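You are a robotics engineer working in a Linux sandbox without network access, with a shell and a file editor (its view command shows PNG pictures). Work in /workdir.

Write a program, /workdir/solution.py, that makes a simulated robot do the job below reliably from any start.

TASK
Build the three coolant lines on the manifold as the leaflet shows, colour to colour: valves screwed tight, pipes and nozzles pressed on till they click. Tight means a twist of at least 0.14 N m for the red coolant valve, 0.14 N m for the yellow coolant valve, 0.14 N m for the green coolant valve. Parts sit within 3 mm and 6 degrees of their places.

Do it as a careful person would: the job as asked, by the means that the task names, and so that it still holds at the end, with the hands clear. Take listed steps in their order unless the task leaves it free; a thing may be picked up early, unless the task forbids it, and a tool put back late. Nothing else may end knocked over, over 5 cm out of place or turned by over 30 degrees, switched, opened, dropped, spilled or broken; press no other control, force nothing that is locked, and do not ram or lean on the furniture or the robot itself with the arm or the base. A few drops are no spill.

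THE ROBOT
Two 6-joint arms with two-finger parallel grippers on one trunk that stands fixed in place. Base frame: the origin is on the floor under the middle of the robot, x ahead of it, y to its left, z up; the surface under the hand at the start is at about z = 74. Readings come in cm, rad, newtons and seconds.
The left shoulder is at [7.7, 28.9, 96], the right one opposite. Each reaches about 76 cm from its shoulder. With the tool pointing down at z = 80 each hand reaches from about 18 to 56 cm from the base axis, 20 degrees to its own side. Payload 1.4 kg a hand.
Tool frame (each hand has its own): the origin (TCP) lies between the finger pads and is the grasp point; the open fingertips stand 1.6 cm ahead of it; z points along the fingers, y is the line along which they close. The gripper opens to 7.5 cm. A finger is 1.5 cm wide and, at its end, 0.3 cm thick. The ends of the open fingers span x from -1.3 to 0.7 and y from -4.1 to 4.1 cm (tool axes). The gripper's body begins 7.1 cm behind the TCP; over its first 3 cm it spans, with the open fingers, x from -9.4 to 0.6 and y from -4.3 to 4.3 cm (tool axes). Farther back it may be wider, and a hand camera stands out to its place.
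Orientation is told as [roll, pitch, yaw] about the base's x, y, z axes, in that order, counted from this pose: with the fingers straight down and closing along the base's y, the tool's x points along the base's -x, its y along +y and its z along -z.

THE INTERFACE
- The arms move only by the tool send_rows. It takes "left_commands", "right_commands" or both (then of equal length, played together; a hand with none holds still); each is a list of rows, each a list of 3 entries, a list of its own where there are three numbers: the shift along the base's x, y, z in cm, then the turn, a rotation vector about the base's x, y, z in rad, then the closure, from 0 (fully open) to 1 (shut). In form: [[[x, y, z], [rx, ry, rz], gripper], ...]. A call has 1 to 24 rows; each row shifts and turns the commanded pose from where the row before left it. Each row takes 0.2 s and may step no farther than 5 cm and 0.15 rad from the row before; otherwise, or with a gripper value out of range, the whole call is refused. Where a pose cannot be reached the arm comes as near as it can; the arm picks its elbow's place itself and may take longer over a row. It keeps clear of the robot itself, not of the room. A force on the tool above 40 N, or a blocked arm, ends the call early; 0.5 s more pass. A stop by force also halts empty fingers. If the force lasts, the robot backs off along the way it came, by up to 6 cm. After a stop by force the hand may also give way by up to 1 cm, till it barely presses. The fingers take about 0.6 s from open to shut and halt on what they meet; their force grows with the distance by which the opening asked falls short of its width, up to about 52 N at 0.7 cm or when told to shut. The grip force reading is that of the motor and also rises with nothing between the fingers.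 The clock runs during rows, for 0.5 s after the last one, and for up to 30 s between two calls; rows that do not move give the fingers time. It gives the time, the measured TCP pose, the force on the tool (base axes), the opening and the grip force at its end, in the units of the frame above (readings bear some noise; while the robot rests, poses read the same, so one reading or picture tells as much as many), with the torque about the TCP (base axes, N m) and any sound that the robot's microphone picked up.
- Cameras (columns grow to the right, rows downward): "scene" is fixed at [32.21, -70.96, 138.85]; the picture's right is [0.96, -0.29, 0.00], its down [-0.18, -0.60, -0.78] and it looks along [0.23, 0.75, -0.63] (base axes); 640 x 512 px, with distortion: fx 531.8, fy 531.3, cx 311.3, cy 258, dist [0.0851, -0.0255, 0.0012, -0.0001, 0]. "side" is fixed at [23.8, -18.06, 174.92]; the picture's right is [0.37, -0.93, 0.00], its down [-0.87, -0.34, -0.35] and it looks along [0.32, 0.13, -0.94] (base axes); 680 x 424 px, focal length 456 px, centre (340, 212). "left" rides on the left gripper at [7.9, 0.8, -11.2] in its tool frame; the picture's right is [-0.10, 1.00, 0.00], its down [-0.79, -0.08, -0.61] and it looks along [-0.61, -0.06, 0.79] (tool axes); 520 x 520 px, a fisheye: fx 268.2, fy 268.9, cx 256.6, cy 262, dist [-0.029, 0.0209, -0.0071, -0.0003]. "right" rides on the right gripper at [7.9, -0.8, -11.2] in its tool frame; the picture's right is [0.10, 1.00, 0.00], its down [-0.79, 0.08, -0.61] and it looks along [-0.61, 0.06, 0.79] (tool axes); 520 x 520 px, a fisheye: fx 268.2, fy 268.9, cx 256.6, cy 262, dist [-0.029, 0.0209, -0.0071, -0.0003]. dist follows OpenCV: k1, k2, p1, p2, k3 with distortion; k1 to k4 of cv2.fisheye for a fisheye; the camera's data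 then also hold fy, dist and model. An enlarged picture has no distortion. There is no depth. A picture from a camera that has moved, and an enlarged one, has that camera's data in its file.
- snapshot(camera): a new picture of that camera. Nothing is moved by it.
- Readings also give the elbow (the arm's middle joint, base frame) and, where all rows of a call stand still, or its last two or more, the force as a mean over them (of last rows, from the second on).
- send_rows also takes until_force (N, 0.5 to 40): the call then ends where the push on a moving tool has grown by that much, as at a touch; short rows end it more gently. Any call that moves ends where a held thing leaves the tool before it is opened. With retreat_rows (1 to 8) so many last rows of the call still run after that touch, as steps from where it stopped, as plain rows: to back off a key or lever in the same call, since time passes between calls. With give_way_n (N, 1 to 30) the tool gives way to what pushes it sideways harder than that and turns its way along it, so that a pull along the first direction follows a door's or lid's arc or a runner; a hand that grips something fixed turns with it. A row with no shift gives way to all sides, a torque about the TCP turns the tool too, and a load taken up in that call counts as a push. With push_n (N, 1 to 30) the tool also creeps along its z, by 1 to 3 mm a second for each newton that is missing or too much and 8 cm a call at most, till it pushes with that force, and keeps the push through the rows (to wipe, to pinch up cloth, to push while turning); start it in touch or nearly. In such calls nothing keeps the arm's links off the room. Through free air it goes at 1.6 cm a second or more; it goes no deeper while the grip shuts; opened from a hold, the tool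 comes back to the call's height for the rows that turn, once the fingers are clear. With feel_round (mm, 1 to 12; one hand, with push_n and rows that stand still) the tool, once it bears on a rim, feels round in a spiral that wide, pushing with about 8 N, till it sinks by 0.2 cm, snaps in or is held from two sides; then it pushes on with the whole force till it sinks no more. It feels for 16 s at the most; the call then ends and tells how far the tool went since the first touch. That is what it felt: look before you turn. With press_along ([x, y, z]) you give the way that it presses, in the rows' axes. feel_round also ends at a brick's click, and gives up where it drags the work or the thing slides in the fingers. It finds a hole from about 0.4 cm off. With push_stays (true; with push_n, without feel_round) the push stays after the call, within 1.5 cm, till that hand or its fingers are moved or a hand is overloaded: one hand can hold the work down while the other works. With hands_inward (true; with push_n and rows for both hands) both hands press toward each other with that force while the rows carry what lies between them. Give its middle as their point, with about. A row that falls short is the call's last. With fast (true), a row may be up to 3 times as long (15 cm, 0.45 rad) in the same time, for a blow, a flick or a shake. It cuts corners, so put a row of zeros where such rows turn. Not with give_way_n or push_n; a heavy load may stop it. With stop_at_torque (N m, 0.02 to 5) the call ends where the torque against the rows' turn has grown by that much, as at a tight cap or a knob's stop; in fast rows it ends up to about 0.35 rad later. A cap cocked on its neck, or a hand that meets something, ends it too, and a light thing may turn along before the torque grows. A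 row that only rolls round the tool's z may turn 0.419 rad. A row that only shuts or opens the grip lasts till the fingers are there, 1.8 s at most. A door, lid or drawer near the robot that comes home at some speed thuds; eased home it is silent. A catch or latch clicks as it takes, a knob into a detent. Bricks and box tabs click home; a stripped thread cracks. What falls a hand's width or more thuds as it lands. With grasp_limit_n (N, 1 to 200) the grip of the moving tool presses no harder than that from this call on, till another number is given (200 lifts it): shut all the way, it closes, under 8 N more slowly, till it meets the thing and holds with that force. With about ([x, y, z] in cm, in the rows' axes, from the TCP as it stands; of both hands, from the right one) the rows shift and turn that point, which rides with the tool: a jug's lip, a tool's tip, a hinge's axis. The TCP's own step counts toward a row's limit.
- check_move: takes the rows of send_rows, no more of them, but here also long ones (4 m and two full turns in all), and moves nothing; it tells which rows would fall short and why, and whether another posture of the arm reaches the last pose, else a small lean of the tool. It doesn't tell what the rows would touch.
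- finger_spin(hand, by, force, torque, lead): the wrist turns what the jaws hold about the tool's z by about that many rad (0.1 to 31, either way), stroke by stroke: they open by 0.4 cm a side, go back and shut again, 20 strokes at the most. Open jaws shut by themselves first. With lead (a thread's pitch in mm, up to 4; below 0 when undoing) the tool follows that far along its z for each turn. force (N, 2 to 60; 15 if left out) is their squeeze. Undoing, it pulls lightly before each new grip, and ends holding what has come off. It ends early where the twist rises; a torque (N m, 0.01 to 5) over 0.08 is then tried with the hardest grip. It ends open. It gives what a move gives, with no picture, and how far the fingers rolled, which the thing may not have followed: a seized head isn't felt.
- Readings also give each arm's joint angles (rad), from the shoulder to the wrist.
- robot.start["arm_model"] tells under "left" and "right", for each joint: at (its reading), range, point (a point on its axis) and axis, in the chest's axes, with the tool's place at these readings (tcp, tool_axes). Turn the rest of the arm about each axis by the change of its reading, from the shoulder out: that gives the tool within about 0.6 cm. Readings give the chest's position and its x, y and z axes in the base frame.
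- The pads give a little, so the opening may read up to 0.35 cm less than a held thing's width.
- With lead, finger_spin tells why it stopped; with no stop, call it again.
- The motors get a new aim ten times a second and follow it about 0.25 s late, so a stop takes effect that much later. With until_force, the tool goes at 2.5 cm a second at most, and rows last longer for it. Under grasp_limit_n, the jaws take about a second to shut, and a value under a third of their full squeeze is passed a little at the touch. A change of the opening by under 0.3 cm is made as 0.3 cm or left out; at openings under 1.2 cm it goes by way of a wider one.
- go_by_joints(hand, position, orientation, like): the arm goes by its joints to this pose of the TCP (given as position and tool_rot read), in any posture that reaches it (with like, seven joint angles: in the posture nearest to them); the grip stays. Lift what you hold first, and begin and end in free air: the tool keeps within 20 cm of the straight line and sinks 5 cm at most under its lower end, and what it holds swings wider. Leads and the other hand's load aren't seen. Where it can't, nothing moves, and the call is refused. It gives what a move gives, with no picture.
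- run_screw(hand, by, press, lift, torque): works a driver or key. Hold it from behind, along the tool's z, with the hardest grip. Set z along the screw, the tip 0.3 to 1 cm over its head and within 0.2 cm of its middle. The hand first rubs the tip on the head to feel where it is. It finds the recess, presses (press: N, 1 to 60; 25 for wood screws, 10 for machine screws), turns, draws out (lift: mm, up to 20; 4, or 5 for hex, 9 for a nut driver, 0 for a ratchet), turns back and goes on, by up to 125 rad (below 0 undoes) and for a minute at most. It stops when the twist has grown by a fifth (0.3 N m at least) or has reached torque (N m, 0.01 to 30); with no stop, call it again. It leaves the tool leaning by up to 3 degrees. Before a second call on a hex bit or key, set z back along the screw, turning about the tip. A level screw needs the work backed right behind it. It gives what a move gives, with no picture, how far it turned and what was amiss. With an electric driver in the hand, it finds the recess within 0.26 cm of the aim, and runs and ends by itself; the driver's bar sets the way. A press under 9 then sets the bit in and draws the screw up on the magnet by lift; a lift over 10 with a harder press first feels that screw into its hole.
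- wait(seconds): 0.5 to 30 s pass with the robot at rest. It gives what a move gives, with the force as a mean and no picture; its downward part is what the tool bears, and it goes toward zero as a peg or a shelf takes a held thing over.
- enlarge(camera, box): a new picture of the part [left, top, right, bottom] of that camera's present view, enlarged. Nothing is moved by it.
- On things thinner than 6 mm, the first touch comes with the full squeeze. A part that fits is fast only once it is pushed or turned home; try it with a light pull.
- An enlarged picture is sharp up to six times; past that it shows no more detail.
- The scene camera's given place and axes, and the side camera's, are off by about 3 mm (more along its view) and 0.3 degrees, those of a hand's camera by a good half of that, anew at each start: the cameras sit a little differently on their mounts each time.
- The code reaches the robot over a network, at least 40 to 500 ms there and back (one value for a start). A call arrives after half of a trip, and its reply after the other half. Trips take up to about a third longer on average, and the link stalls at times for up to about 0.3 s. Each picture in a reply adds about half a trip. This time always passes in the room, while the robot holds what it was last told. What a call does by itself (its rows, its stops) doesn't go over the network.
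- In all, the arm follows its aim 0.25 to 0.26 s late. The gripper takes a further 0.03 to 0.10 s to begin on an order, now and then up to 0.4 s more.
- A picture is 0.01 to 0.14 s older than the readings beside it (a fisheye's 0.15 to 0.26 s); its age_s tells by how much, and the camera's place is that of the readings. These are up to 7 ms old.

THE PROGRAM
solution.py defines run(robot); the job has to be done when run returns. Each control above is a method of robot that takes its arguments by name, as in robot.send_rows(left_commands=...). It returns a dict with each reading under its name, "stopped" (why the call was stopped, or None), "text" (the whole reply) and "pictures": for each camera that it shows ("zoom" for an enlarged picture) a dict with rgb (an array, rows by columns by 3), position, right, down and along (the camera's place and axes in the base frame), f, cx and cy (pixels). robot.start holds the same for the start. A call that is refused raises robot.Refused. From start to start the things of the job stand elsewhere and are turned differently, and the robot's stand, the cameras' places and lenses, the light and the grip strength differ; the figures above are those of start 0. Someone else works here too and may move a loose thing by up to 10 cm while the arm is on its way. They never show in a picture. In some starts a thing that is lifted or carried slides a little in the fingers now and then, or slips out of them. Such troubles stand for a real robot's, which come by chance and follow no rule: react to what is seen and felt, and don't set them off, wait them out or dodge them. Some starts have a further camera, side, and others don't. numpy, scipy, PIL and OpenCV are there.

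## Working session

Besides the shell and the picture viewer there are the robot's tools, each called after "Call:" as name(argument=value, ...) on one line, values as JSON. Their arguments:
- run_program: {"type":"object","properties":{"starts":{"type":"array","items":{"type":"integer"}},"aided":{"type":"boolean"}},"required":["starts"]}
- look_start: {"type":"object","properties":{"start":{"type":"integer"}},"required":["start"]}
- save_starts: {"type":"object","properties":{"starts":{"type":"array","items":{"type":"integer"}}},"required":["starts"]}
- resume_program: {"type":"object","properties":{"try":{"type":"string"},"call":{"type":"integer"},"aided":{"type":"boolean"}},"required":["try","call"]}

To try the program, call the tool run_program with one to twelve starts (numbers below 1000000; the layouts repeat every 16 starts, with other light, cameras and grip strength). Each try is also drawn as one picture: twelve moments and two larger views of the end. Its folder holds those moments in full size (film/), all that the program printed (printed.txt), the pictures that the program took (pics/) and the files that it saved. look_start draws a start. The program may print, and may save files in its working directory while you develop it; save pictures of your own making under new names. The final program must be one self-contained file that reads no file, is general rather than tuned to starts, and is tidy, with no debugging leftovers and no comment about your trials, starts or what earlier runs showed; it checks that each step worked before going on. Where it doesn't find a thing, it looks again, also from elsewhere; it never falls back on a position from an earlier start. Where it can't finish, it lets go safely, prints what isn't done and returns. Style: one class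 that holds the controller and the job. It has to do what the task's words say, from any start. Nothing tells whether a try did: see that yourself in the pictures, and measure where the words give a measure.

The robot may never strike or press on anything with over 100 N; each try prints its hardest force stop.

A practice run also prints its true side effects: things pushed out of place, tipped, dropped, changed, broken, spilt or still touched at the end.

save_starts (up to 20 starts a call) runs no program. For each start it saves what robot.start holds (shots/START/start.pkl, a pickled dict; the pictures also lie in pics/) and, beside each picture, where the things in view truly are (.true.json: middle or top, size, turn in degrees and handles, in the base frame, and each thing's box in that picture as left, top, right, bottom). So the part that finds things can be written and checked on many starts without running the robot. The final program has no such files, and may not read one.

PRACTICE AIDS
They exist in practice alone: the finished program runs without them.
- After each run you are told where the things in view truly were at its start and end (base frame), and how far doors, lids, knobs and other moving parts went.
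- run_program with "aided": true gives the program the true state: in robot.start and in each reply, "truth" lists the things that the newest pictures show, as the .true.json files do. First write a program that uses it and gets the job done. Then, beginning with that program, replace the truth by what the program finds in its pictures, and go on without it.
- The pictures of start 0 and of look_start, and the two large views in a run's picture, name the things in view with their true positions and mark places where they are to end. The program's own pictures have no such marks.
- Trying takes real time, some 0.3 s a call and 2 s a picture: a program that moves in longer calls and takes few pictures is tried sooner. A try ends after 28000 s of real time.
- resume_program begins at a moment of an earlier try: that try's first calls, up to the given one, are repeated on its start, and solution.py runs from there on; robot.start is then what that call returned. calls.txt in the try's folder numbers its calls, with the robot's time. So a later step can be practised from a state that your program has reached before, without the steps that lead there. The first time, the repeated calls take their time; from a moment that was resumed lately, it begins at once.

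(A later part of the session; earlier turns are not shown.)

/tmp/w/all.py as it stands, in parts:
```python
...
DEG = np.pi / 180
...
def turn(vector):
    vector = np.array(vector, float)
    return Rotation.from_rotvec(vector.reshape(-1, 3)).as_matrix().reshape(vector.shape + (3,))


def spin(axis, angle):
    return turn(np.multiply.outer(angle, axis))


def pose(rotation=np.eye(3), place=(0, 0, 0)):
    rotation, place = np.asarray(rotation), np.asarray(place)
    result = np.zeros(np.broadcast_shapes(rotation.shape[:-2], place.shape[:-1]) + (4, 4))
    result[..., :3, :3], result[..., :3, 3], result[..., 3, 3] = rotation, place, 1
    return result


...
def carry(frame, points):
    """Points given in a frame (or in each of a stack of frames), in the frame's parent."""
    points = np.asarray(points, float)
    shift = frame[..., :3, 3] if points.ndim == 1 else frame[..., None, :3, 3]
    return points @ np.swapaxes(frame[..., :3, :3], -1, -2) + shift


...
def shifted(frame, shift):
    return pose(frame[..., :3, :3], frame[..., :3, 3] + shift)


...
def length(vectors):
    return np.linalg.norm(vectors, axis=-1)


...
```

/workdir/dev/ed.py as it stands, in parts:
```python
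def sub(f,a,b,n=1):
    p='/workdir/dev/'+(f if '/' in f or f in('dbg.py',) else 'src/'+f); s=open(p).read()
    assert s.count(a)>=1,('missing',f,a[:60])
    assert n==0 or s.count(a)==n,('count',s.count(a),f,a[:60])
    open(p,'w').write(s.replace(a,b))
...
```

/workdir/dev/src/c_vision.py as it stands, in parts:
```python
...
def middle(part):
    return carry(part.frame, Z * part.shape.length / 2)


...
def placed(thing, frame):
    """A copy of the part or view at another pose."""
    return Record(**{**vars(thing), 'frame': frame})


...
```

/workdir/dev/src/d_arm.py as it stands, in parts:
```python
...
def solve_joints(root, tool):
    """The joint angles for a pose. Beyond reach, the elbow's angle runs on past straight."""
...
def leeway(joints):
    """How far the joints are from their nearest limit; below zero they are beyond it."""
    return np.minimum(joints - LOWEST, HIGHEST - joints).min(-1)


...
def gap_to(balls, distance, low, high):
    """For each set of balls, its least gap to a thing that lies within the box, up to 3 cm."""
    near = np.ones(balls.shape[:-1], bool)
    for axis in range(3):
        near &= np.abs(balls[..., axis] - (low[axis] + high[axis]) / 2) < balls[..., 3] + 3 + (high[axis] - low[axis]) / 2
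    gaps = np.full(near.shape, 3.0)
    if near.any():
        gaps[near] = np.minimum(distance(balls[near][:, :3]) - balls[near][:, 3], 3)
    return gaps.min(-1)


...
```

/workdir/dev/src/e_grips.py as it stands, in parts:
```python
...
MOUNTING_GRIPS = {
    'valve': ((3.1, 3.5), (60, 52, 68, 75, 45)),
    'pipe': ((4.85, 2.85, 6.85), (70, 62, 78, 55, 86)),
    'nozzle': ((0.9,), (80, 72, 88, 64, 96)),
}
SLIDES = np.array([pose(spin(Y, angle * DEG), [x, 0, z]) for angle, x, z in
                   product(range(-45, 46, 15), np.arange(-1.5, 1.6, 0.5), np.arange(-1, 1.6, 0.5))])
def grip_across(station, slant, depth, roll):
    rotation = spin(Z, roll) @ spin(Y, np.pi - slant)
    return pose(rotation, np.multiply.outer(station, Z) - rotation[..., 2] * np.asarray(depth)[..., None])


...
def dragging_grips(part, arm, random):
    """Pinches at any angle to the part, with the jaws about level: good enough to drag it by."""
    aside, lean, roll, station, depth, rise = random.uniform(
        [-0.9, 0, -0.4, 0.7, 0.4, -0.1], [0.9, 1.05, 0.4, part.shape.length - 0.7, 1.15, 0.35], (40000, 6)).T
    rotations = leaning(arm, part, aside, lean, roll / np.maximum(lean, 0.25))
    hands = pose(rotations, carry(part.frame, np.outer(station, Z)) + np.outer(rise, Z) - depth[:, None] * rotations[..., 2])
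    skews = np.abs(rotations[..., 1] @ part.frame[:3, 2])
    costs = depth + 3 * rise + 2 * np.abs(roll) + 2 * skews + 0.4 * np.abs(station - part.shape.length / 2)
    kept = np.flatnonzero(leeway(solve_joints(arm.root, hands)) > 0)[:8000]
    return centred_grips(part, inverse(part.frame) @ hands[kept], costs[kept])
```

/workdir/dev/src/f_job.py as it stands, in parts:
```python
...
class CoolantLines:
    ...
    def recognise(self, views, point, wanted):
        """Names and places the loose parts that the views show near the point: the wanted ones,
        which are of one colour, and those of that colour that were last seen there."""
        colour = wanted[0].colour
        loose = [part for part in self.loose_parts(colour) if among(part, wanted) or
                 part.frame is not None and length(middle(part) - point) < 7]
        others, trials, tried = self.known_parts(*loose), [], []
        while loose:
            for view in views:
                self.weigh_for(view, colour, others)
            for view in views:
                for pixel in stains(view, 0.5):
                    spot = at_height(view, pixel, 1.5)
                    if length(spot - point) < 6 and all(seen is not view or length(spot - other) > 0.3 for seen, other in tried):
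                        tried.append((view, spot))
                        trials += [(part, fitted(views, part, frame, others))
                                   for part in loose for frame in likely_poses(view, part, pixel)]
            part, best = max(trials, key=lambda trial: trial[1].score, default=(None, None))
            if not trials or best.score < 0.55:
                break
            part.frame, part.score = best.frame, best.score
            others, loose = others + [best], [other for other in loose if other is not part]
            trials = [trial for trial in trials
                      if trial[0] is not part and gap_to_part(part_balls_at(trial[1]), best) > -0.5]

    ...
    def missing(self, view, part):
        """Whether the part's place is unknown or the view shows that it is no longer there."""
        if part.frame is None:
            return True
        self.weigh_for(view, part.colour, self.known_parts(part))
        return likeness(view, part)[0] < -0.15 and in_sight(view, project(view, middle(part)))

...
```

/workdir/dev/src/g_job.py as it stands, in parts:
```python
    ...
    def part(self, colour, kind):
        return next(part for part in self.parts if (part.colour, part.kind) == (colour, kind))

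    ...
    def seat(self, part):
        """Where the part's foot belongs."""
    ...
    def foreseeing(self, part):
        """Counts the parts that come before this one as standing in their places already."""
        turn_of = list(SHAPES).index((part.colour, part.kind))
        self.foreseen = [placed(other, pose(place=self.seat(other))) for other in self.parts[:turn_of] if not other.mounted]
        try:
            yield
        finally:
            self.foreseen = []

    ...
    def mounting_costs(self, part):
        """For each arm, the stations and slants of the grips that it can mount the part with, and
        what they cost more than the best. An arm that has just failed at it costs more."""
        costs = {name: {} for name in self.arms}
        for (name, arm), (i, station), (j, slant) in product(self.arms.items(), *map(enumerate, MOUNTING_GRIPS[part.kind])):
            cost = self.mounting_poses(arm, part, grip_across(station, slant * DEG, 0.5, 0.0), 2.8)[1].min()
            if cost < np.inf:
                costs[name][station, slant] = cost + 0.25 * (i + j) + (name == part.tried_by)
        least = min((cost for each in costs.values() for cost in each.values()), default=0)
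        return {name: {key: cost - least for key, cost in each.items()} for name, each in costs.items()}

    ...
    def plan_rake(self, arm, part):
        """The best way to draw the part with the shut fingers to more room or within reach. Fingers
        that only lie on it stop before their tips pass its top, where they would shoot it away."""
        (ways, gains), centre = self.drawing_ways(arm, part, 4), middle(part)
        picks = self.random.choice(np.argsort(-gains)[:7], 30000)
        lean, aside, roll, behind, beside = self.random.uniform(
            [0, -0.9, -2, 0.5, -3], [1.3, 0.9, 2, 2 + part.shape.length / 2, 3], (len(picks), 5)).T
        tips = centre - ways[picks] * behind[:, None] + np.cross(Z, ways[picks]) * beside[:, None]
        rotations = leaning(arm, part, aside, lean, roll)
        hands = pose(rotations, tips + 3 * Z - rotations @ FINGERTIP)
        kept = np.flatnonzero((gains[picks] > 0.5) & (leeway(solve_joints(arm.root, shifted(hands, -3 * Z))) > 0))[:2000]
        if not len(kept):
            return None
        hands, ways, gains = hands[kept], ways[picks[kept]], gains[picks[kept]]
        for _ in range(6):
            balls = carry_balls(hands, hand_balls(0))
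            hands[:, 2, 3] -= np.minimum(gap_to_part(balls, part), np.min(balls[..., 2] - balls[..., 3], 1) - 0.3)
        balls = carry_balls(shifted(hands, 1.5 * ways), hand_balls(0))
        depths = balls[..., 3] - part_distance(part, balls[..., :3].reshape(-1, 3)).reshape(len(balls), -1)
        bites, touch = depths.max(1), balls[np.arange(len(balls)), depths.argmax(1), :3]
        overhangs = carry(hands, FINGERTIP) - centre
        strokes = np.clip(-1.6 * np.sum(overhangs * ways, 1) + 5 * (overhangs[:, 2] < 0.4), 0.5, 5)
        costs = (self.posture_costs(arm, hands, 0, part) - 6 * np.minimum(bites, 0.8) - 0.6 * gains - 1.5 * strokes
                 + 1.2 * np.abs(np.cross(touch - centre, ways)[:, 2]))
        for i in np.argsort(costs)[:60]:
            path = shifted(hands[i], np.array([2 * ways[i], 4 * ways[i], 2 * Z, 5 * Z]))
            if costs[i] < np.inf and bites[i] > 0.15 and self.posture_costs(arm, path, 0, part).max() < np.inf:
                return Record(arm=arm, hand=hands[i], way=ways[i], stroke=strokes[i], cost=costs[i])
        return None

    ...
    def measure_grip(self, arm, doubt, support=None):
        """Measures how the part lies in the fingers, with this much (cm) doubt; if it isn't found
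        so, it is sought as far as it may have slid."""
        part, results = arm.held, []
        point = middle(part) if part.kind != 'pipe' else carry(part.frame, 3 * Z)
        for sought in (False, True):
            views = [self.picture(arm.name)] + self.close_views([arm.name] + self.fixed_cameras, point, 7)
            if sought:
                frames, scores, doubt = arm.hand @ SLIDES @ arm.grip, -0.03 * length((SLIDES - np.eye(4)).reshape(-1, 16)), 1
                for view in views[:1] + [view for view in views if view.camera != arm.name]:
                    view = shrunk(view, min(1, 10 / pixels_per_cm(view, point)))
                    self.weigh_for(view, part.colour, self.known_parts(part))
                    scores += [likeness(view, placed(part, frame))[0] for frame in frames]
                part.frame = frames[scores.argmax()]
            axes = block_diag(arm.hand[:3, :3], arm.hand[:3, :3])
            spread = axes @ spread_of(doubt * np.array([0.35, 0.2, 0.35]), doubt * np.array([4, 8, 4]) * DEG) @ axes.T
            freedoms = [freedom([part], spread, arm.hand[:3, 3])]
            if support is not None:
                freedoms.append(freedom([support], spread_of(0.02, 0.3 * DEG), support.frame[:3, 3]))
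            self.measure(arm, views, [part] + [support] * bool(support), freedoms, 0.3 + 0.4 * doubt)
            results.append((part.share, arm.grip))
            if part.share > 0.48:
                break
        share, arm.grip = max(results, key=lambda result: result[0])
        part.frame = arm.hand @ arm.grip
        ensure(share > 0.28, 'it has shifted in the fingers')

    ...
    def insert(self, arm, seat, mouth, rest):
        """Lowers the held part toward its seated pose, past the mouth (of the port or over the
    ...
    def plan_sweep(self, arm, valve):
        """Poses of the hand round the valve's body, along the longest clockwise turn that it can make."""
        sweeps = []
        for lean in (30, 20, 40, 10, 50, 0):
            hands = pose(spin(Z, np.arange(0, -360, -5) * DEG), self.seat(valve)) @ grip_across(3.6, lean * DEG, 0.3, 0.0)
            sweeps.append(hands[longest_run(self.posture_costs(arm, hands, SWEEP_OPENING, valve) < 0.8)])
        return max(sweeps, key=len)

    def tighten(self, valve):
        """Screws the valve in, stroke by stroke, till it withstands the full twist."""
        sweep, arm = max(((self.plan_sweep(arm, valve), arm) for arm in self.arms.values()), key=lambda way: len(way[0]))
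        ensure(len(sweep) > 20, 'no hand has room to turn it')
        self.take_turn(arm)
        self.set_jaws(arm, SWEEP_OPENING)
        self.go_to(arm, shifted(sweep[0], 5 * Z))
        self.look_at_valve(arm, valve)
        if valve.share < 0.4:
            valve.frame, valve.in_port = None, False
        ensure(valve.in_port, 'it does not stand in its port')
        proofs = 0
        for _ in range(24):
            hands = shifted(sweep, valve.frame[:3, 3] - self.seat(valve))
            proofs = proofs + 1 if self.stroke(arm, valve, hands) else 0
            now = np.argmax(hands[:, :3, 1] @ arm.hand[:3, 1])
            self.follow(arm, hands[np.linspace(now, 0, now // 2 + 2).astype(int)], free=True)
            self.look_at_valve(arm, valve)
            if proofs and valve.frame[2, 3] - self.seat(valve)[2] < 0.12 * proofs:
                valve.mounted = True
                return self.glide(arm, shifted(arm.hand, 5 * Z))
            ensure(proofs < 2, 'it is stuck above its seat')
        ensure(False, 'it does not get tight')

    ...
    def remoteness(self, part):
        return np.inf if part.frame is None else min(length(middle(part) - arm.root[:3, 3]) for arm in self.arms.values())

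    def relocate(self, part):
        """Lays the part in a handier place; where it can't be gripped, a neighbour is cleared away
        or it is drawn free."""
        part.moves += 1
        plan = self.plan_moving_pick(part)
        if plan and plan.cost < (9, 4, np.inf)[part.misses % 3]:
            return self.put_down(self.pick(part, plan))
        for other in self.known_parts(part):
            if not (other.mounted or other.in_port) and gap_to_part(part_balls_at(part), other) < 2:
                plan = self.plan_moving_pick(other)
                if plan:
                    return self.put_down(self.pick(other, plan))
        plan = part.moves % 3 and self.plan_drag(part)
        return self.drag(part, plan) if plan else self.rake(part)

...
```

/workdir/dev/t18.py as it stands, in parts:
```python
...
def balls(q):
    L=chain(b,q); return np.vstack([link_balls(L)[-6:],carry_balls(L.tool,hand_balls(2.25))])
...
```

```bash
cd /workdir/dev; cat > /tmp/e4.py <<'E'
import sys; sys.path.insert(0,'/workdir/dev')
from ed import *
sub('d_arm.py','''    near = np.ones(balls.shape[:-1], bool)
    for axis in range(3):
        near &= np.abs(balls[..., axis] - (low[axis] + high[axis]) / 2) < balls[..., 3] + 3 + (high[axis] - low[axis]) / 2
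''','''    near = np.ones(balls.shape[:-1], bool)
    for axis, (least, most) in enumerate(zip(low, high)):
        near &= np.abs(balls[..., axis] - (least + most) / 2) < balls[..., 3] + 3 + (most - least) / 2
''')
sub('e_grips.py','''    hands = pose(rotations, carry(part.frame, np.outer(station, Z)) + np.outer(rise, Z) - depth[:, None] * rotations[..., 2])
''','''    points = carry(part.frame, np.outer(station, Z)) + np.outer(rise, Z)
    hands = pose(rotations, points - depth[:, None] * rotations[..., 2])
''')
sub('f_job.py','''                    if length(spot - point) < 6 and all(seen is not view or length(spot - other) > 0.3 for seen, other in tried):
''','''                    fresh = all(length(spot - other) > 0.3 for seen, other in tried if seen is view)
                    if fresh and length(spot - point) < 6:
''')
sub('g_job.py','''        self.foreseen = [placed(other, pose(place=self.seat(other))) for other in self.parts[:turn_of] if not other.mounted]
''','''        self.foreseen = [placed(other, pose(place=self.seat(other)))
                         for other in self.parts[:turn_of] if not other.mounted]
''')
sub('g_job.py','''        for (name, arm), (i, station), (j, slant) in product(self.arms.items(), *map(enumerate, MOUNTING_GRIPS[part.kind])):
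''','''        stations, slants = map(enumerate, MOUNTING_GRIPS[part.kind])
        for (name, arm), (i, station), (j, slant) in product(self.arms.items(), stations, slants):
''')
sub('g_job.py','''        kept = np.flatnonzero((gains[picks] > 0.5) & (leeway(solve_joints(arm.root, shifted(hands, -3 * Z))) > 0))[:2000]
''','''        reachable = leeway(solve_joints(arm.root, shifted(hands, -3 * Z))) > 0
        kept = np.flatnonzero(reachable & (gains[picks] > 0.5))[:2000]
''')
sub('g_job.py','''                frames, scores, doubt = arm.hand @ SLIDES @ arm.grip, -0.03 * length((SLIDES - np.eye(4)).reshape(-1, 16)), 1
''','''                frames, doubt = arm.hand @ SLIDES @ arm.grip, 1
                scores = -0.03 * length((SLIDES - np.eye(4)).reshape(-1, 16))
''')
sub('g_job.py','''        sweeps = []
        for lean in (30, 20, 40, 10, 50, 0):
            hands = pose(spin(Z, np.arange(0, -360, -5) * DEG), self.seat(valve)) @ grip_across(3.6, lean * DEG, 0.3, 0.0)
''','''        seats, sweeps = pose(spin(Z, np.arange(0, -360, -5) * DEG), self.seat(valve)), []
        for lean in (30, 20, 40, 10, 50, 0):
            hands = seats @ grip_across(3.6, lean * DEG, 0.3, 0.0)
''')
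sub('g_job.py','''        sweep, arm = max(((self.plan_sweep(arm, valve), arm) for arm in self.arms.values()), key=lambda way: len(way[0]))
''','''        ways = [(self.plan_sweep(arm, valve), arm) for arm in self.arms.values()]
        sweep, arm = max(ways, key=lambda way: len(way[0]))
''')
sub('g_job.py','''        return np.inf if part.frame is None else min(length(middle(part) - arm.root[:3, 3]) for arm in self.arms.values())
''','''        if part.frame is None:
            return np.inf
        return min(length(middle(part) - arm.root[:3, 3]) for arm in self.arms.values())
''')
sub('g_job.py','''        """Lays the part in a handier place; where it can't be gripped, a neighbour is cleared away
        or it is drawn free."""''','''        """Lays the part in a handier place; where it can't be gripped, a neighbour is cleared away
        or it is dragged or raked free. After misses, the ways are taken in turn."""''')
E
python3 /tmp/e4.py; awk 'length>120{print FILENAME":"FNR": "length}' src/*.py; ./mk.sh x20.py
```

```text
(no output)
```

Call:
run_program(starts=[195,197,199,201,203,205,196,200,204,192])

```text
start 195: the program ran to its end; ended at 1752 s after 1437 calls; force stops 0; side effects: none; picture: runs/049_start195/film.png
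truly, at the start (base frame, cm): red coolant valve middle [44.3, -27.6, 75.2], turned -139.0 degrees; short jointed pipe middle [2.7, -53.1, 75.2], turned -112.0 degrees; red needle nozzle middle [48.1, 2.9, 74.9], turned 111.0 degrees; yellow coolant valve middle [58.3, -23.6, 75.2], turned -40.0 degrees; long jointed pipe middle [21.3, -53.0, 81.1], turned -135.0 degrees; yellow wide nozzle middle [42.4, -8.3, 75.1], turned 145.0 degrees; green coolant valve middle [73.6, -37.7, 75.2], turned -85.0 degrees; medium jointed pipe middle [16.6, -57.6, 80.1], turned -135.0 degrees; green shower nozzle middle [35.3, -49.9, 75.4], turned -88.0 degrees; leaflet middle [52.1, -55.4, 87.3], turned -134.0 degrees
truly, at the end (base frame, cm): red coolant valve middle [39.3, -31.8, 79.9], turned 95.0 degrees; short jointed pipe middle [38.9, -31.8, 85.8], turned 127.0 degrees; red needle nozzle middle [38.9, -31.9, 91.4], turned 129.0 degrees; yellow coolant valve middle [33.9, -36.9, 79.9], turned 124.0 degrees; long jointed pipe middle [33.6, -37.1, 87.8], turned 153.0 degrees; yellow wide nozzle middle [33.6, -37.1, 94.6], turned -138.0 degrees; green coolant valve middle [27.9, -42.5, 79.9], turned -75.0 degrees; medium jointed pipe middle [28.3, -42.4, 86.8], turned -121.0 degrees; green shower nozzle middle [28.3, -42.4, 92.7], turned 15.0 degrees
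The green nozzle: it slipped out of the fingers.
The green valve: it slipped out of the fingers.
The green pipe: it slipped out of the fingers.
The green pipe: the arm found no free way.
The green nozzle: it slipped out of the fingers.

start 197: the program ran to its end; ended at 1803 s after 1262 calls; force stops 0; side effects: none; picture: runs/049_start197/film.png
truly, at the start (base frame, cm): red coolant valve middle [52.7, 12.7, 77.5], turned 162.0 degrees; short jointed pipe middle [61.7, -31.5, 75.2], turned -148.0 degrees; red needle nozzle middle [63.7, -8.0, 74.9], turned 69.0 degrees; yellow coolant valve middle [39.8, 11.2, 75.2], turned 149.0 degrees; long jointed pipe middle [52.5, -27.4, 81.1], turned -90.0 degrees; yellow wide nozzle middle [56.3, -8.8, 75.1], turned -19.0 degrees; green coolant valve middle [46.6, 21.8, 75.2], turned 54.0 degrees; medium jointed pipe middle [52.5, -34.0, 80.1], turned -90.0 degrees; green shower nozzle middle [61.3, 19.5, 75.4], turned -162.0 degrees
truly, at the end (base frame, cm): red coolant valve middle [50.1, 0.3, 79.9], turned 165.0 degrees; short jointed pipe middle [50.0, 0.0, 85.8], turned 39.0 degrees; red needle nozzle middle [50.0, 0.0, 91.4], turned 171.0 degrees; yellow coolant valve middle [50.1, -7.2, 79.9], turned 160.0 degrees; long jointed pipe middle [50.0, -7.5, 87.8], turned -150.0 degrees; yellow wide nozzle middle [49.9, -7.5, 94.6], turned -141.0 degrees; green coolant valve middle [50.3, -14.9, 79.9], turned 113.0 degrees; medium jointed pipe middle [50.0, -15.0, 86.8], turned -117.0 degrees; green shower nozzle middle [50.0, -15.0, 92.7], turned -146.0 degrees
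The red pipe: it is no longer where it was seen.

start 199: the program ran to its end; ended at 1646 s after 1333 calls; force stops 0; side effects: none; picture: runs/049_start199/film.png
truly, at the start (base frame, cm): red coolant valve middle [55.0, 7.3, 75.5], turned 74.0 degrees; short jointed pipe middle [47.2, -31.1, 75.6], turned 106.0 degrees; red needle nozzle middle [34.9, 18.5, 74.9], turned -122.0 degrees; yellow coolant valve middle [79.3, 23.5, 75.2], turned -13.0 degrees; long jointed pipe middle [52.5, -27.4, 81.1], turned -90.0 degrees; yellow wide nozzle middle [68.0, 26.2, 75.1], turned -76.0 degrees; green coolant valve middle [68.6, 17.7, 75.2], turned -120.0 degrees; medium jointed pipe middle [52.5, -34.0, 80.1], turned -90.0 degrees; green shower nozzle middle [58.5, 24.9, 75.4], turned -128.0 degrees
truly, at the end (base frame, cm): red coolant valve middle [50.1, 0.3, 79.9], turned 160.0 degrees; short jointed pipe middle [50.0, 0.0, 85.8], turned -143.0 degrees; red needle nozzle middle [50.0, 0.0, 91.3], turned 157.0 degrees; yellow coolant valve middle [49.9, -7.2, 79.9], turned -170.0 degrees; long jointed pipe middle [50.0, -7.5, 87.8], turned -130.0 degrees; yellow wide nozzle middle [50.0, -7.5, 94.6], turned 130.0 degrees; green coolant valve middle [49.9, -14.7, 79.9], turned -160.0 degrees; medium jointed pipe middle [50.0, -15.0, 86.8], turned -110.0 degrees; green shower nozzle middle [50.0, -15.0, 92.8], turned 125.0 degrees
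The yellow nozzle: it can not be gripped as it lies.

start 201: the program ran to its end; ended at 2690 s after 1752 calls; force stops 0; side effects: none; picture: runs/049_start201/film.png
truly, at the start (base frame, cm): red coolant valve middle [48.3, 7.5, 75.5], turned -80.0 degrees; short jointed pipe middle [56.1, -38.4, 75.9], turned 4.0 degrees; red needle nozzle middle [59.6, -0.8, 74.9], turned -120.0 degrees; yellow coolant valve middle [44.7, -10.2, 75.2], turned 8.0 degrees; long jointed pipe middle [52.5, -27.4, 81.1], turned -90.0 degrees; yellow wide nozzle middle [69.8, 13.4, 75.1], turned 117.0 degrees; green coolant valve middle [43.9, -5.3, 75.1], turned -146.0 degrees; medium jointed pipe middle [52.5, -34.0, 80.1], turned -90.0 degrees; green shower nozzle middle [78.4, 19.1, 75.4], turned 67.0 degrees
truly, at the end (base frame, cm): red coolant valve middle [49.6, -0.2, 79.9], turned -70.0 degrees; short jointed pipe middle [50.0, 0.0, 85.8], turned 160.0 degrees; red needle nozzle middle [50.0, 0.0, 91.3], turned 171.0 degrees; yellow coolant valve middle [50.1, -7.2, 79.9], turned 160.0 degrees; long jointed pipe middle [50.0, -7.5, 87.8], turned -127.0 degrees; yellow wide nozzle middle [50.0, -7.5, 94.6], turned -138.0 degrees; green coolant valve middle [49.9, -14.7, 79.9], turned -161.0 degrees; medium jointed pipe middle [50.0, -15.0, 86.8], turned -133.0 degrees; green shower nozzle middle [50.0, -15.0, 92.8], turned 179.0 degrees
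The red valve: it slipped out of the fingers.
The red nozzle: it can not be gripped as it lies.
The green nozzle: it could not be laid handily.
The green nozzle: it slipped out of the fingers.
The green nozzle: it slipped out of the fingers.

start 203: the program ran to its end; ended at 1537 s after 1256 calls; force stops 0; side effects: none; picture: runs/049_start203/film.png
truly, at the start (base frame, cm): red coolant valve middle [71.5, 30.4, 75.2], turned -88.0 degrees; short jointed pipe middle [68.5, -34.2, 75.2], turned 77.0 degrees; red needle nozzle middle [43.2, 4.2, 74.9], turned 67.0 degrees; yellow coolant valve middle [61.5, 1.1, 75.2], turned 119.0 degrees; long jointed pipe middle [52.5, -22.4, 81.1], turned -90.0 degrees; yellow wide nozzle middle [63.0, 35.9, 75.1], turned -139.0 degrees; green coolant valve middle [34.5, 22.3, 75.2], turned -166.0 degrees; medium jointed pipe middle [52.5, -29.0, 80.1], turned -90.0 degrees; green shower nozzle middle [43.9, 39.3, 75.4], turned 110.0 degrees
truly, at the end (base frame, cm): red coolant valve middle [49.7, 5.2, 79.9], turned -118.0 degrees; short jointed pipe middle [50.0, 5.0, 85.8], turned -59.0 degrees; red needle nozzle middle [50.0, 5.0, 91.3], turned 105.0 degrees; yellow coolant valve middle [50.1, -2.2, 79.9], turned 169.0 degrees; long jointed pipe middle [50.0, -2.5, 87.8], turned -120.0 degrees; yellow wide nozzle middle [50.0, -2.5, 94.6], turned 165.0 degrees; green coolant valve middle [50.3, -9.8, 79.9], turned 124.0 degrees; medium jointed pipe middle [50.0, -10.0, 86.8], turned -122.0 degrees; green shower nozzle middle [50.0, -10.0, 92.7], turned -180.0 degrees
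The red pipe: it can not be gripped as it lies.
The yellow nozzle: the arm found no free way.

start 205: the program ran to its end; ended at 550 s after 456 calls; force stops 0; side effects: coolant valve yellow is still touched; picture: runs/049_start205/film.png
truly, at the start (base frame, cm): red coolant valve middle [54.0, 32.6, 75.2], turned -147.0 degrees; short jointed pipe middle [42.9, -44.1, 75.2], turned -52.0 degrees; red needle nozzle middle [58.1, 3.2, 74.9], turned 61.0 degrees; yellow coolant valve middle [77.4, 21.8, 75.2], turned 176.0 degrees; long jointed pipe middle [52.5, -27.4, 81.1], turned -90.0 degrees; yellow wide nozzle middle [32.9, 7.5, 75.1], turned 2.0 degrees; green coolant valve middle [47.7, 22.8, 75.5], turned 169.0 degrees; medium jointed pipe middle [52.5, -34.0, 80.1], turned -90.0 degrees; green shower nozzle middle [61.7, -15.8, 75.4], turned 98.0 degrees
truly, at the end (base frame, cm): red coolant valve middle [54.0, 32.6, 75.2], turned -147.0 degrees; short jointed pipe middle [42.9, -44.1, 75.2], turned -52.0 degrees; red needle nozzle middle [35.2, -19.7, 74.9], turned -11.0 degrees; yellow coolant valve middle [20.8, 54.7, 95.1], turned 55.0 degrees; long jointed pipe middle [52.5, -27.4, 81.1], turned -90.0 degrees; yellow wide nozzle middle [32.9, 7.5, 75.1], turned 2.0 degrees; green coolant valve middle [35.4, 31.9, 75.2], turned 44.0 degrees; medium jointed pipe middle [52.5, -34.0, 80.1], turned -90.0 degrees; green shower nozzle middle [61.7, -15.8, 75.4], turned 98.0 degrees
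The yellow valve: it has shifted in the fingers.
The red valve: the hand is not free.
The green valve: the hand is not free.
The yellow valve: the hand is not free.
The red valve: the hand is not free.
The green valve: the hand is not free.
The yellow valve: the hand is not free.
The red valve: the hand is not free.
The green valve: the hand is not free.
The yellow valve: the hand is not free.
The red valve: the hand is not free.
The green valve: the hand is not free.
The yellow valve: the hand is not free.
The red valve: the hand is not free.
The green valve: the hand is not free.
The yellow valve: the hand is not free.
The red valve: the hand is not free.
The green valve: the hand is not free.
The yellow valve: the hand is not free.
Not done: the red valve is not mounted.
Not done: the green valve is not mounted.
Not done: the yellow valve is not mounted.
Not done: the red pipe is not mounted.
Not done: the green pipe is not mounted.
Not done: the yellow pipe is not mounted.
Not done: the red nozzle is not mounted.
Not done: the green nozzle is not mounted.
Not done: the yellow nozzle is not mounted.

start 196: the program ran to its end; ended at 1502 s after 1227 calls; force stops 0; side effects: none; picture: runs/049_start196/film.png
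truly, at the start (base frame, cm): red coolant valve middle [71.9, 13.1, 75.2], turned 18.0 degrees; short jointed pipe middle [45.0, -58.7, 75.2], turned 107.0 degrees; red needle nozzle middle [64.0, -6.8, 74.9], turned 94.0 degrees; yellow coolant valve middle [43.7, -25.2, 75.2], turned 163.0 degrees; long jointed pipe middle [52.5, -32.4, 81.1], turned -90.0 degrees; yellow wide nozzle middle [55.6, -11.0, 75.1], turned 177.0 degrees; green coolant valve middle [54.9, 32.1, 75.2], turned 31.0 degrees; medium jointed pipe middle [52.5, -39.0, 80.1], turned -90.0 degrees; green shower nozzle middle [43.8, -11.7, 75.4], turned 62.0 degrees
truly, at the end (base frame, cm): red coolant valve middle [50.2, -4.7, 79.9], turned 139.0 degrees; short jointed pipe middle [50.0, -5.0, 85.8], turned -48.0 degrees; red needle nozzle middle [50.0, -5.0, 91.3], turned -141.0 degrees; yellow coolant valve middle [49.9, -12.2, 79.9], turned -160.0 degrees; long jointed pipe middle [50.0, -12.5, 87.8], turned -126.0 degrees; yellow wide nozzle middle [50.0, -12.5, 94.5], turned -159.0 degrees; green coolant valve middle [50.3, -19.8, 79.9], turned 129.0 degrees; medium jointed pipe middle [50.0, -20.0, 86.8], turned -133.0 degrees; green shower nozzle middle [50.0, -20.0, 92.8], turned 176.0 degrees

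start 200: the program ran to its end; ended at 1545 s after 1213 calls; force stops 0; side effects: none; picture: runs/049_start200/film.png
truly, at the start (base frame, cm): red coolant valve middle [52.0, 39.1, 75.2], turned 16.0 degrees; short jointed pipe middle [35.8, -29.1, 75.2], turned 104.0 degrees; red needle nozzle middle [45.6, 7.2, 75.2], turned -91.0 degrees; yellow coolant valve middle [35.4, 8.0, 75.2], turned 38.0 degrees; long jointed pipe middle [52.5, -27.4, 81.1], turned -90.0 degrees; yellow wide nozzle middle [57.0, -6.2, 75.1], turned 22.0 degrees; green coolant valve middle [75.9, 16.4, 75.2], turned -11.0 degrees; medium jointed pipe middle [52.5, -34.0, 80.1], turned -90.0 degrees; green shower nozzle middle [60.6, 14.9, 75.4], turned -64.0 degrees
truly, at the end (base frame, cm): red coolant valve middle [50.0, -0.4, 79.9], turned 0.0 degrees; short jointed pipe middle [50.0, 0.0, 85.8], turned -146.0 degrees; red needle nozzle middle [50.0, 0.0, 91.4], turned 133.0 degrees; yellow coolant valve middle [49.9, -7.1, 79.9], turned -172.0 degrees; long jointed pipe middle [50.0, -7.5, 87.8], turned -113.0 degrees; yellow wide nozzle middle [50.0, -7.5, 94.5], turned -165.0 degrees; green coolant valve middle [50.2, -14.7, 79.9], turned 139.0 degrees; medium jointed pipe middle [50.0, -15.0, 86.8], turned -114.0 degrees; green shower nozzle middle [50.0, -15.0, 92.8], turned -158.0 degrees
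The red valve: it is no longer where it was seen.

start 204: the program ran to its end; ended at 2311 s after 1453 calls; force stops 0; side effects: none; picture: runs/049_start204/film.png
truly, at the start (base frame, cm): red coolant valve middle [47.3, 15.4, 75.5], turned -23.0 degrees; short jointed pipe middle [38.2, -35.5, 75.2], turned 160.0 degrees; red needle nozzle middle [58.9, 36.0, 74.9], turned -19.0 degrees; yellow coolant valve middle [76.2, 13.9, 75.2], turned 80.0 degrees; long jointed pipe middle [52.5, -27.4, 81.1], turned -90.0 degrees; yellow wide nozzle middle [40.0, 29.0, 75.1], turned 119.0 degrees; green coolant valve middle [62.4, 2.2, 75.2], turned 132.0 degrees; medium jointed pipe middle [52.5, -34.0, 80.1], turned -90.0 degrees; green shower nozzle middle [59.1, -15.4, 75.4], turned 14.0 degrees
truly, at the end (base frame, cm): red coolant valve middle [49.6, 0.0, 79.9], turned -90.0 degrees; short jointed pipe middle [50.0, 0.0, 85.8], turned 140.0 degrees; red needle nozzle middle [50.0, 0.0, 91.3], turned -169.0 degrees; yellow coolant valve middle [50.1, -7.2, 79.9], turned 158.0 degrees; long jointed pipe middle [50.0, -7.5, 87.8], turned -149.0 degrees; yellow wide nozzle middle [50.0, -7.5, 94.5], turned 132.0 degrees; green coolant valve middle [49.9, -14.7, 79.9], turned -162.0 degrees; medium jointed pipe middle [50.0, -15.0, 86.8], turned -126.0 degrees; green shower nozzle middle [50.2, -15.1, 92.9], turned 150.0 degrees
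The green valve: it is no longer where it was seen.
The yellow valve: it can not be gripped as it lies.

start 192: the program ran to its end; ended at 1752 s after 1146 calls; force stops 0; side effects: none; picture: runs/049_start192/film.png
truly, at the start (base frame, cm): red coolant valve middle [71.9, 25.8, 75.2], turned 127.0 degrees; short jointed pipe middle [39.1, -28.8, 75.2], turned -160.0 degrees; red needle nozzle middle [57.2, 4.9, 74.9], turned 101.0 degrees; yellow coolant valve middle [55.7, 37.3, 75.2], turned 11.0 degrees; long jointed pipe middle [52.5, -27.4, 81.1], turned -90.0 degrees; yellow wide nozzle middle [37.1, 2.6, 75.1], turned 126.0 degrees; green coolant valve middle [49.8, 6.7, 75.2], turned -82.0 degrees; medium jointed pipe middle [52.5, -34.0, 80.1], turned -90.0 degrees; green shower nozzle middle [35.9, 9.2, 75.4], turned -53.0 degrees
truly, at the end (base frame, cm): red coolant valve middle [50.3, 0.2, 79.9], turned 128.0 degrees; short jointed pipe middle [50.0, 0.0, 85.8], turned 149.0 degrees; red needle nozzle middle [50.0, 0.0, 91.4], turned 62.0 degrees; yellow coolant valve middle [50.0, -7.1, 79.9], turned 180.0 degrees; long jointed pipe middle [50.0, -7.5, 87.8], turned -128.0 degrees; yellow wide nozzle middle [50.0, -7.5, 94.6], turned -160.0 degrees; green coolant valve middle [50.3, -14.8, 79.9], turned 129.0 degrees; medium jointed pipe middle [50.0, -15.0, 86.8], turned -130.0 degrees; green shower nozzle middle [50.0, -15.0, 92.8], turned 169.0 degrees
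The green nozzle: it slipped out of the fingers.
```

```bash
cd /workdir; grep -n -A75 "handy_pick yellow valve" runs/049_start205/log.txt | cut -c1-220 | head -100
```

```text
52: 214.6 STEP 9 handy_pick yellow valve [27.66 29.32  1.5 ] head 86 slope -1 sc 0.84 cpu 55
53- 214.6 RAKE yellow valve [27.66 29.32  1.5 ] head 86 slope -1 sc 0.84
54- 214.6 rake plan left cost -13.2 stroke 5.00 way [-0.87 -0.5 ] tip [1.63 2.66 1.78] lean 61 [-4. 85. 36. -1. 12. 52.]
55- 225.8 shut 0.0
56- 234.5 measure left ['left', 'side', 'scene'] True fix 0.0 0.0 own 0.68 hand [ 0.12 -0.16  0.3  -0.12 -0.16 -0.12] [('yellow', 'valve', np.float64(93.0), np.float64(0.71))]
57- 234.5 check_place [ 0.1   0.18 -0.05] yellow valve [27.76 29.5   1.46] head 85 slope 0 sc 0.76
58- 237.9 settle 2 [-0.14 -0.07 -0.1   0.18  0.56  0.11]
59- 246.6 measure left ['left', 'side', 'scene'] False fix 0.0 0.0 own 0.49 hand [-0.03 -0.04 -0.21 -0.03  0.42 -0.07] [('yellow', 'valve', np.float64(66.0), np.float64(0.45))]
60- 246.6 check_place [ 0.65 -1.08  0.16] yellow valve [25.82 26.92  1.62] head 117 slope -4 sc 0.83
61- 246.6 raked yellow valve [25.82 26.92  1.62] head 117 slope -4 sc 0.83
62- 246.6 DRAG yellow valve [25.82 26.92  1.62] head 117 slope -4 sc 0.83 left cost 3.9 open 5.5 w 3.7 foot [-2.71 -2.23  3.57] slant -46 lean 52 q [-6. 79. 41.  9. 10. 12.]
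63- 258.1 measure left ['left', 'side', 'scene'] True fix 0.0 0.0 own 0.72 hand [-0.04 -0.09  0.04 -0.03  0.05  0.18] [('yellow', 'valve', np.float64(157.0), np.float64(0.73))]
64- 258.1 check_place [ 0.06 -0.01 -0.09] yellow valve [25.88 26.91  1.53] head 116 slope -5 sc 0.78
65- 258.1 replan left cost 4.9 open 6.0 w 4.2 foot [-2.05 -2.16  2.92] slant -47 lean 53 q [-7. 82. 36.  9.  9. 10.]
66- 262.2 measure left ['left', 'side', 'scene'] True fix 0.0 0.0 own 0.84 hand [ 0.01 -0.01  0.04  0.01 -0.05  0.  ] [('yellow', 'valve', np.float64(128.0), np.float64(0.82))]
67- 262.2 check_place [-0.08 -0.02 -0.03] yellow valve [25.8  26.89  1.5 ] head 116 slope -5 sc 0.78
68- 262.2 replan left cost 4.9 open 6.1 w 4.3 foot [-2.24 -2.17  2.93] slant -50 lean 53 q [-8. 80. 40.  7.  6. 12.]
69- 269.7 settle 6 [ 0.24 -0.07  0.39 -0.12 -0.89  0.03]
70- 276.6 shut 1.54
71- 283.2 measure left ['left', 'side', 'scene'] False fix 0.0 0.0 own 0.08 hand [-0.04 -0.11  0.02 -0.19 -0.03 -0.06] [('yellow', 'valve', np.float64(11.0), np.float64(0.08))]
72- 283.2 recognise ['left', 'side', 'scene'] yellow ['valve'] [24.39 28.3   1.5 ] ['yellow valve [25.93 28.25  1.51] head 175 slope 0 sc 0.73'] 1.2s
73- 283.2 check_place [ 1.54 -0.05  0.01] yellow valve [25.93 28.25  1.51] head 175 slope 0 sc 0.73
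74- 283.2 dragged yellow valve [25.93 28.25  1.51] head 175 slope 0 sc 0.73
75- 283.2 PICK yellow valve [25.93 28.25  1.51] head 175 slope 0 sc 0.73 left cost 3.4 open 5.0 w 3.2 foot [-3.18  0.44  4.49] slant -40 lean 50 q [-9. 78. 41. 11. -2. -3.]
76- 294.9 measure left ['left', 'side', 'scene'] True fix 0.0 0.0 own 0.69 hand [ 0.03  0.01  0.    0.02 -0.01 -0.  ] [('yellow', 'valve', np.float64(86.0), np.float64(0.69))]
77- 294.9 check_place [-0.14 -0.05  0.01] yellow valve [25.79 28.2   1.53] head 174 slope 0 sc 0.78
78- 294.9 replan left cost 3.3 open 5.0 w 3.2 foot [-3.18  0.44  4.49] slant -40 lean 50 q [-9. 78. 41. 11. -2. -3.]
79- 298.6 measure left ['left', 'side', 'scene'] True fix 0.0 0.0 own 0.65 hand [ 0.01  0.    0.01  0.02  0.01 -0.  ] [('yellow', 'valve', np.float64(83.0), np.float64(0.65))]
80- 298.6 check_place [ 0.19 -0.03 -0.01] yellow valve [25.99 28.18  1.52] head 174 slope 1 sc 0.69
81- 298.6 replan left cost 3.5 open 4.1 w 2.3 foot [-3.18 -0.    4.84] slant -40 lean 49 q [-8. 78. 40. 13. -2. -3.]
82- 302.8 settle 2 [-0.08 -0.09  0.08  0.25 -0.36 -0.12]
83- 306.8 shut 1.44
84- 309.2 measure left ['left', 'left', 'side', 'scene'] False fix 0.0 0.0 own 0.15 hand [0. 0. 0. 0. 0. 0.] [('yellow', 'valve', np.float64(23.0), np.float64(0.1))]
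85- 309.2 measure left ['left', 'left', 'side', 'scene'] False fix 0.0 0.0 own 0.18 hand [ 0. -0.  0. -0.  0.  0.] [('yellow', 'valve', np.float64(35.0), np.float64(0.17))]
86- 309.2 TROUBLE yellow valve RuntimeError('it has shifted in the fingers')
87- 325.6 SAVED 10 at call 286
88: 325.6 STEP 10 handy_pick yellow valve [-29.    63.04  20.15] head -121 slope 59 sc 0.69 cpu 79
89- 326.7 SAVED 11 at call 289
90- 326.7 STEP 11 mount red valve [ 4.22 40.28  1.26] head 122 slope -1 sc 0.86 cpu 80
91- 326.7 PICK red valve [ 4.22 40.28  1.26] head 122 slope -1 sc 0.86 left cost 1.5 open 5.0 w 3.2 foot [ 3.03 -0.44  2.45] slant 60 lean 31 q [  18.   53.   91.   28.   30. -107.]
92- 326.7 TROUBLE red valve RuntimeError('the hand is not free')
93- 340.0 SAVED 12 at call 297
94- 340.0 STEP 12 mount green valve [-15.14  39.05   1.3 ] head -45 slope -0 sc 0.90 cpu 85
95- 341.1 PICK green valve [-15.14  39.05   1.3 ] head -45 slope -0 sc 0.90 left cost 1.3 open 5.0 w 3.2 foot [ 3.03 -0.44  2.45] slant 60 lean 30 q [-11.  54.  91.  61. -17.  29.]
96- 341.1 TROUBLE green valve RuntimeError('the hand is not free')
97- 351.8 SAVED 13 at call 306
98- 351.8 STEP 13 mount yellow valve [-29.04  62.4   20.29] head -123 slope 60 sc 0.69 cpu 89
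99- 352.9 PICK yellow valve [-29.05  62.41  20.29] head -123 slope 60 sc 0.69 left cost 1.9 open 4.2 w 2.4 foot [2.76 0.02 2.35] slant 52 lean 73 q [ 32. -28. 159.  -6. -60. -55.]
100- 352.9 TROUBLE yellow valve RuntimeError('the hand is not free')
101- 363.7 SAVED 14 at call 315
102- 363.7 STEP 14 mount red valve [ 4.22 40.28  1.26] head 122 slope -1 sc 0.86 cpu 93
103- 364.8 PICK red valve [ 4.22 40.28  1.26] head 122 slope -1 sc 0.86 left cost 1.5 open 5.0 w 3.2 foot [ 3.03 -0.44  2.45] slant 60 lean 31 q [  18.   53.   91.   28.   30. -107.]
104- 364.8 TROUBLE red valve RuntimeError('the hand is not free')
105- 375.9 SAVED 15 at call 324
106- 375.9 STEP 15 mount green valve [-15.14  39.05   1.3 ] head -45 slope -0 sc 0.90 cpu 97
107- 377.0 PICK green valve [-15.14  39.05   1.3 ] head -45 slope -0 sc 0.90 left cost 1.3 open 5.0 w 3.2 foot [ 3.03 -0.44  2.45] slant 60 lean 30 q [-11.  54.  91.  61. -17.  29.]
108- 377.0 TROUBLE green valve RuntimeError('the hand is not free')
109- 387.6 SAVED 16 at call 333
110- 387.6 STEP 16 mount yellow valve [-29.01  62.32  20.19] head -123 slope 60 sc 0.69 cpu 101
111- 388.7 PICK yellow valve [-29.01  62.32  20.19] head -123 slope 60 sc 0.69 left cost 1.9 open 4.2 w 2.4 foot [2.76 0.02 2.35] slant 52 lean 73 q [ 32. -28. 159.  -6. -60. -55.]
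112- 388.7 TROUBLE yellow valve RuntimeError('the hand is not free')
113- 399.1 SAVED 17 at call 342
114- 399.1 STEP 17 mount red valve [ 4.22 40.28  1.26] head 122 slope -1 sc 0.86 cpu 104
115- 400.2 PICK red valve [ 4.22 40.28  1.26] head 122 slope -1 sc 0.86 left cost 1.5 open 5.0 w 3.2 foot [ 3.03 -0.44  2.45] slant 60 lean 31 q [  18.   53.   91.   28.   30. -107.]
116- 400.2 TROUBLE red valve RuntimeError('the hand is not free')
117- 411.1 SAVED 18 at call 351
118- 411.1 STEP 18 mount green valve [-15.14  39.05   1.3 ] head -45 slope -0 sc 0.90 cpu 108
119- 412.1 PICK green valve [-15.14  39.05   1.3 ] head -45 slope -0 sc 0.90 left cost 1.3 open 5.0 w 3.2 foot [ 3.03 -0.44  2.45] slant 60 lean 30 q [-11.  54.  91.  61. -17.  29.]
120- 412.1 TROUBLE green valve RuntimeError('the hand is not free')
121- 423.4 SAVED 19 at call 360
122- 423.4 STEP 19 mount yellow valve [-29.28  62.26  20.1 ] head -123 slope 61 sc 0.69 cpu 113
123- 424.5 PICK yellow valve [-29.31  62.28  20.1 ] head -123 slope 61 sc 0.69 left cost 1.9 open 4.2 w 2.4 foot [2.76 0.02 2.35] slant 52 lean 73 q [ 32. -29. 159.  -5. -60. -56.]
124- 424.5 TROUBLE yellow valve RuntimeError('the hand is not free')
125- 435.6 SAVED 20 at call 369
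126- 435.6 STEP 20 mount red valve [ 4.22 40.28  1.26] head 122 slope -1 sc 0.86 cpu 118
127- 436.7 PICK red valve [ 4.22 40.28  1.26] head 122 slope -1 sc 0.86 left cost 1.5 open 5.0 w 3.2 foot [ 3.03 -0.44  2.45] slant 60 lean 31 q [  18.   53.   91.   28.   30. -107.]
128- 436.7 TROUBLE red valve RuntimeError('the hand is not free')
129- 447.7 SAVED 21 at call 378
130- 447.7 STEP 21 mount green valve [-15.14  39.05   1.3 ] head -45 slope -0 sc 0.90 cpu 122
131- 448.8 PICK green valve [-15.14  39.05   1.3 ] head -45 slope -0 sc 0.90 left cost 1.3 open 5.0 w 3.2 foot [ 3.03 -0.44  2.45] slant 60 lean 30 q [-11.  54.  91.  61. -17.  29.]
132- 448.8 TROUBLE green valve RuntimeError('the hand is not free')
133- 459.4 SAVED 22 at call 387
134- 459.4 STEP 22 mount yellow valve [-29.01  62.41  20.26] head -123 slope 60 sc 0.69 cpu 126
135- 460.5 PICK yellow valve [-29.01  62.4   20.26] head -123 slope 60 sc 0.69 left cost 1.9 open 4.2 w 2.4 foot [2.76 0.02 2.35] slant 52 lean 73 q [ 32. -28. 159.  -6. -60. -55.]
136- 460.5 TROUBLE yellow valve RuntimeError('the hand is not free')
137- 470.8 SAVED 23 at call 396
138- 470.8 STEP 23 mount red valve [ 4.22 40.28  1.26] head 122 slope -1 sc 0.86 cpu 129
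139- 471.9 PICK red valve [ 4.22 40.28  1.26] head 122 slope -1 sc 0.86 left cost 1.5 open 5.0 w 3.2 foot [ 3.03 -0.44  2.45] slant 60 lean 31 q [  18.   53.   91.   28.   30. -107.]
140- 471.9 TROUBLE red valve RuntimeError('the hand is not free')
141- 482.2 SAVED 24 at call 405
142- 482.2 STEP 24 mount green valve [-15.14  39.05   1.3 ] head -45 slope -0 sc 0.90 cpu 133
143- 483.3 PICK green valve [-15.14  39.05   1.3 ] head -45 slope -0 sc 0.90 left cost 1.3 open 5.0 w 3.2 foot [ 3.03 -0.44  2.45] slant 60 lean 30 q [-11.  54.  91.  61. -17.  29.]
144- 483.3 TROUBLE green valve RuntimeError('the hand is not free')
145- 493.7 SAVED 25 at call 414
146- 493.7 STEP 25 mount yellow valve [-29.02  62.32  20.21] head -123 slope 60 sc 0.69 cpu 137
147- 494.7 PICK yellow valve [-29.03  62.32  20.2 ] head -123 slope 60 sc 0.69 left cost 1.9 open 4.2 w 2.4 foot [2.76 0.02 2.35] slant 52 lean 73 q [ 32. -28. 159.  -6. -60. -56.]
148- 494.7 TROUBLE yellow valve RuntimeError('the hand is not free')
149- 505.5 SAVED 26 at call 423
150- 505.5 STEP 26 mount red valve [ 4.22 40.28  1.26] head 122 slope -1 sc 0.86 cpu 141
151- 506.5 PICK red valve [ 4.22 40.28  1.26] head 122 slope -1 sc 0.86 left cost 1.5 open 5.0 w 3.2 foot [ 3.03 -0.44  2.45] slant 60 lean 31 q [  18.   53.   91.   28.   30. -107.]
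```

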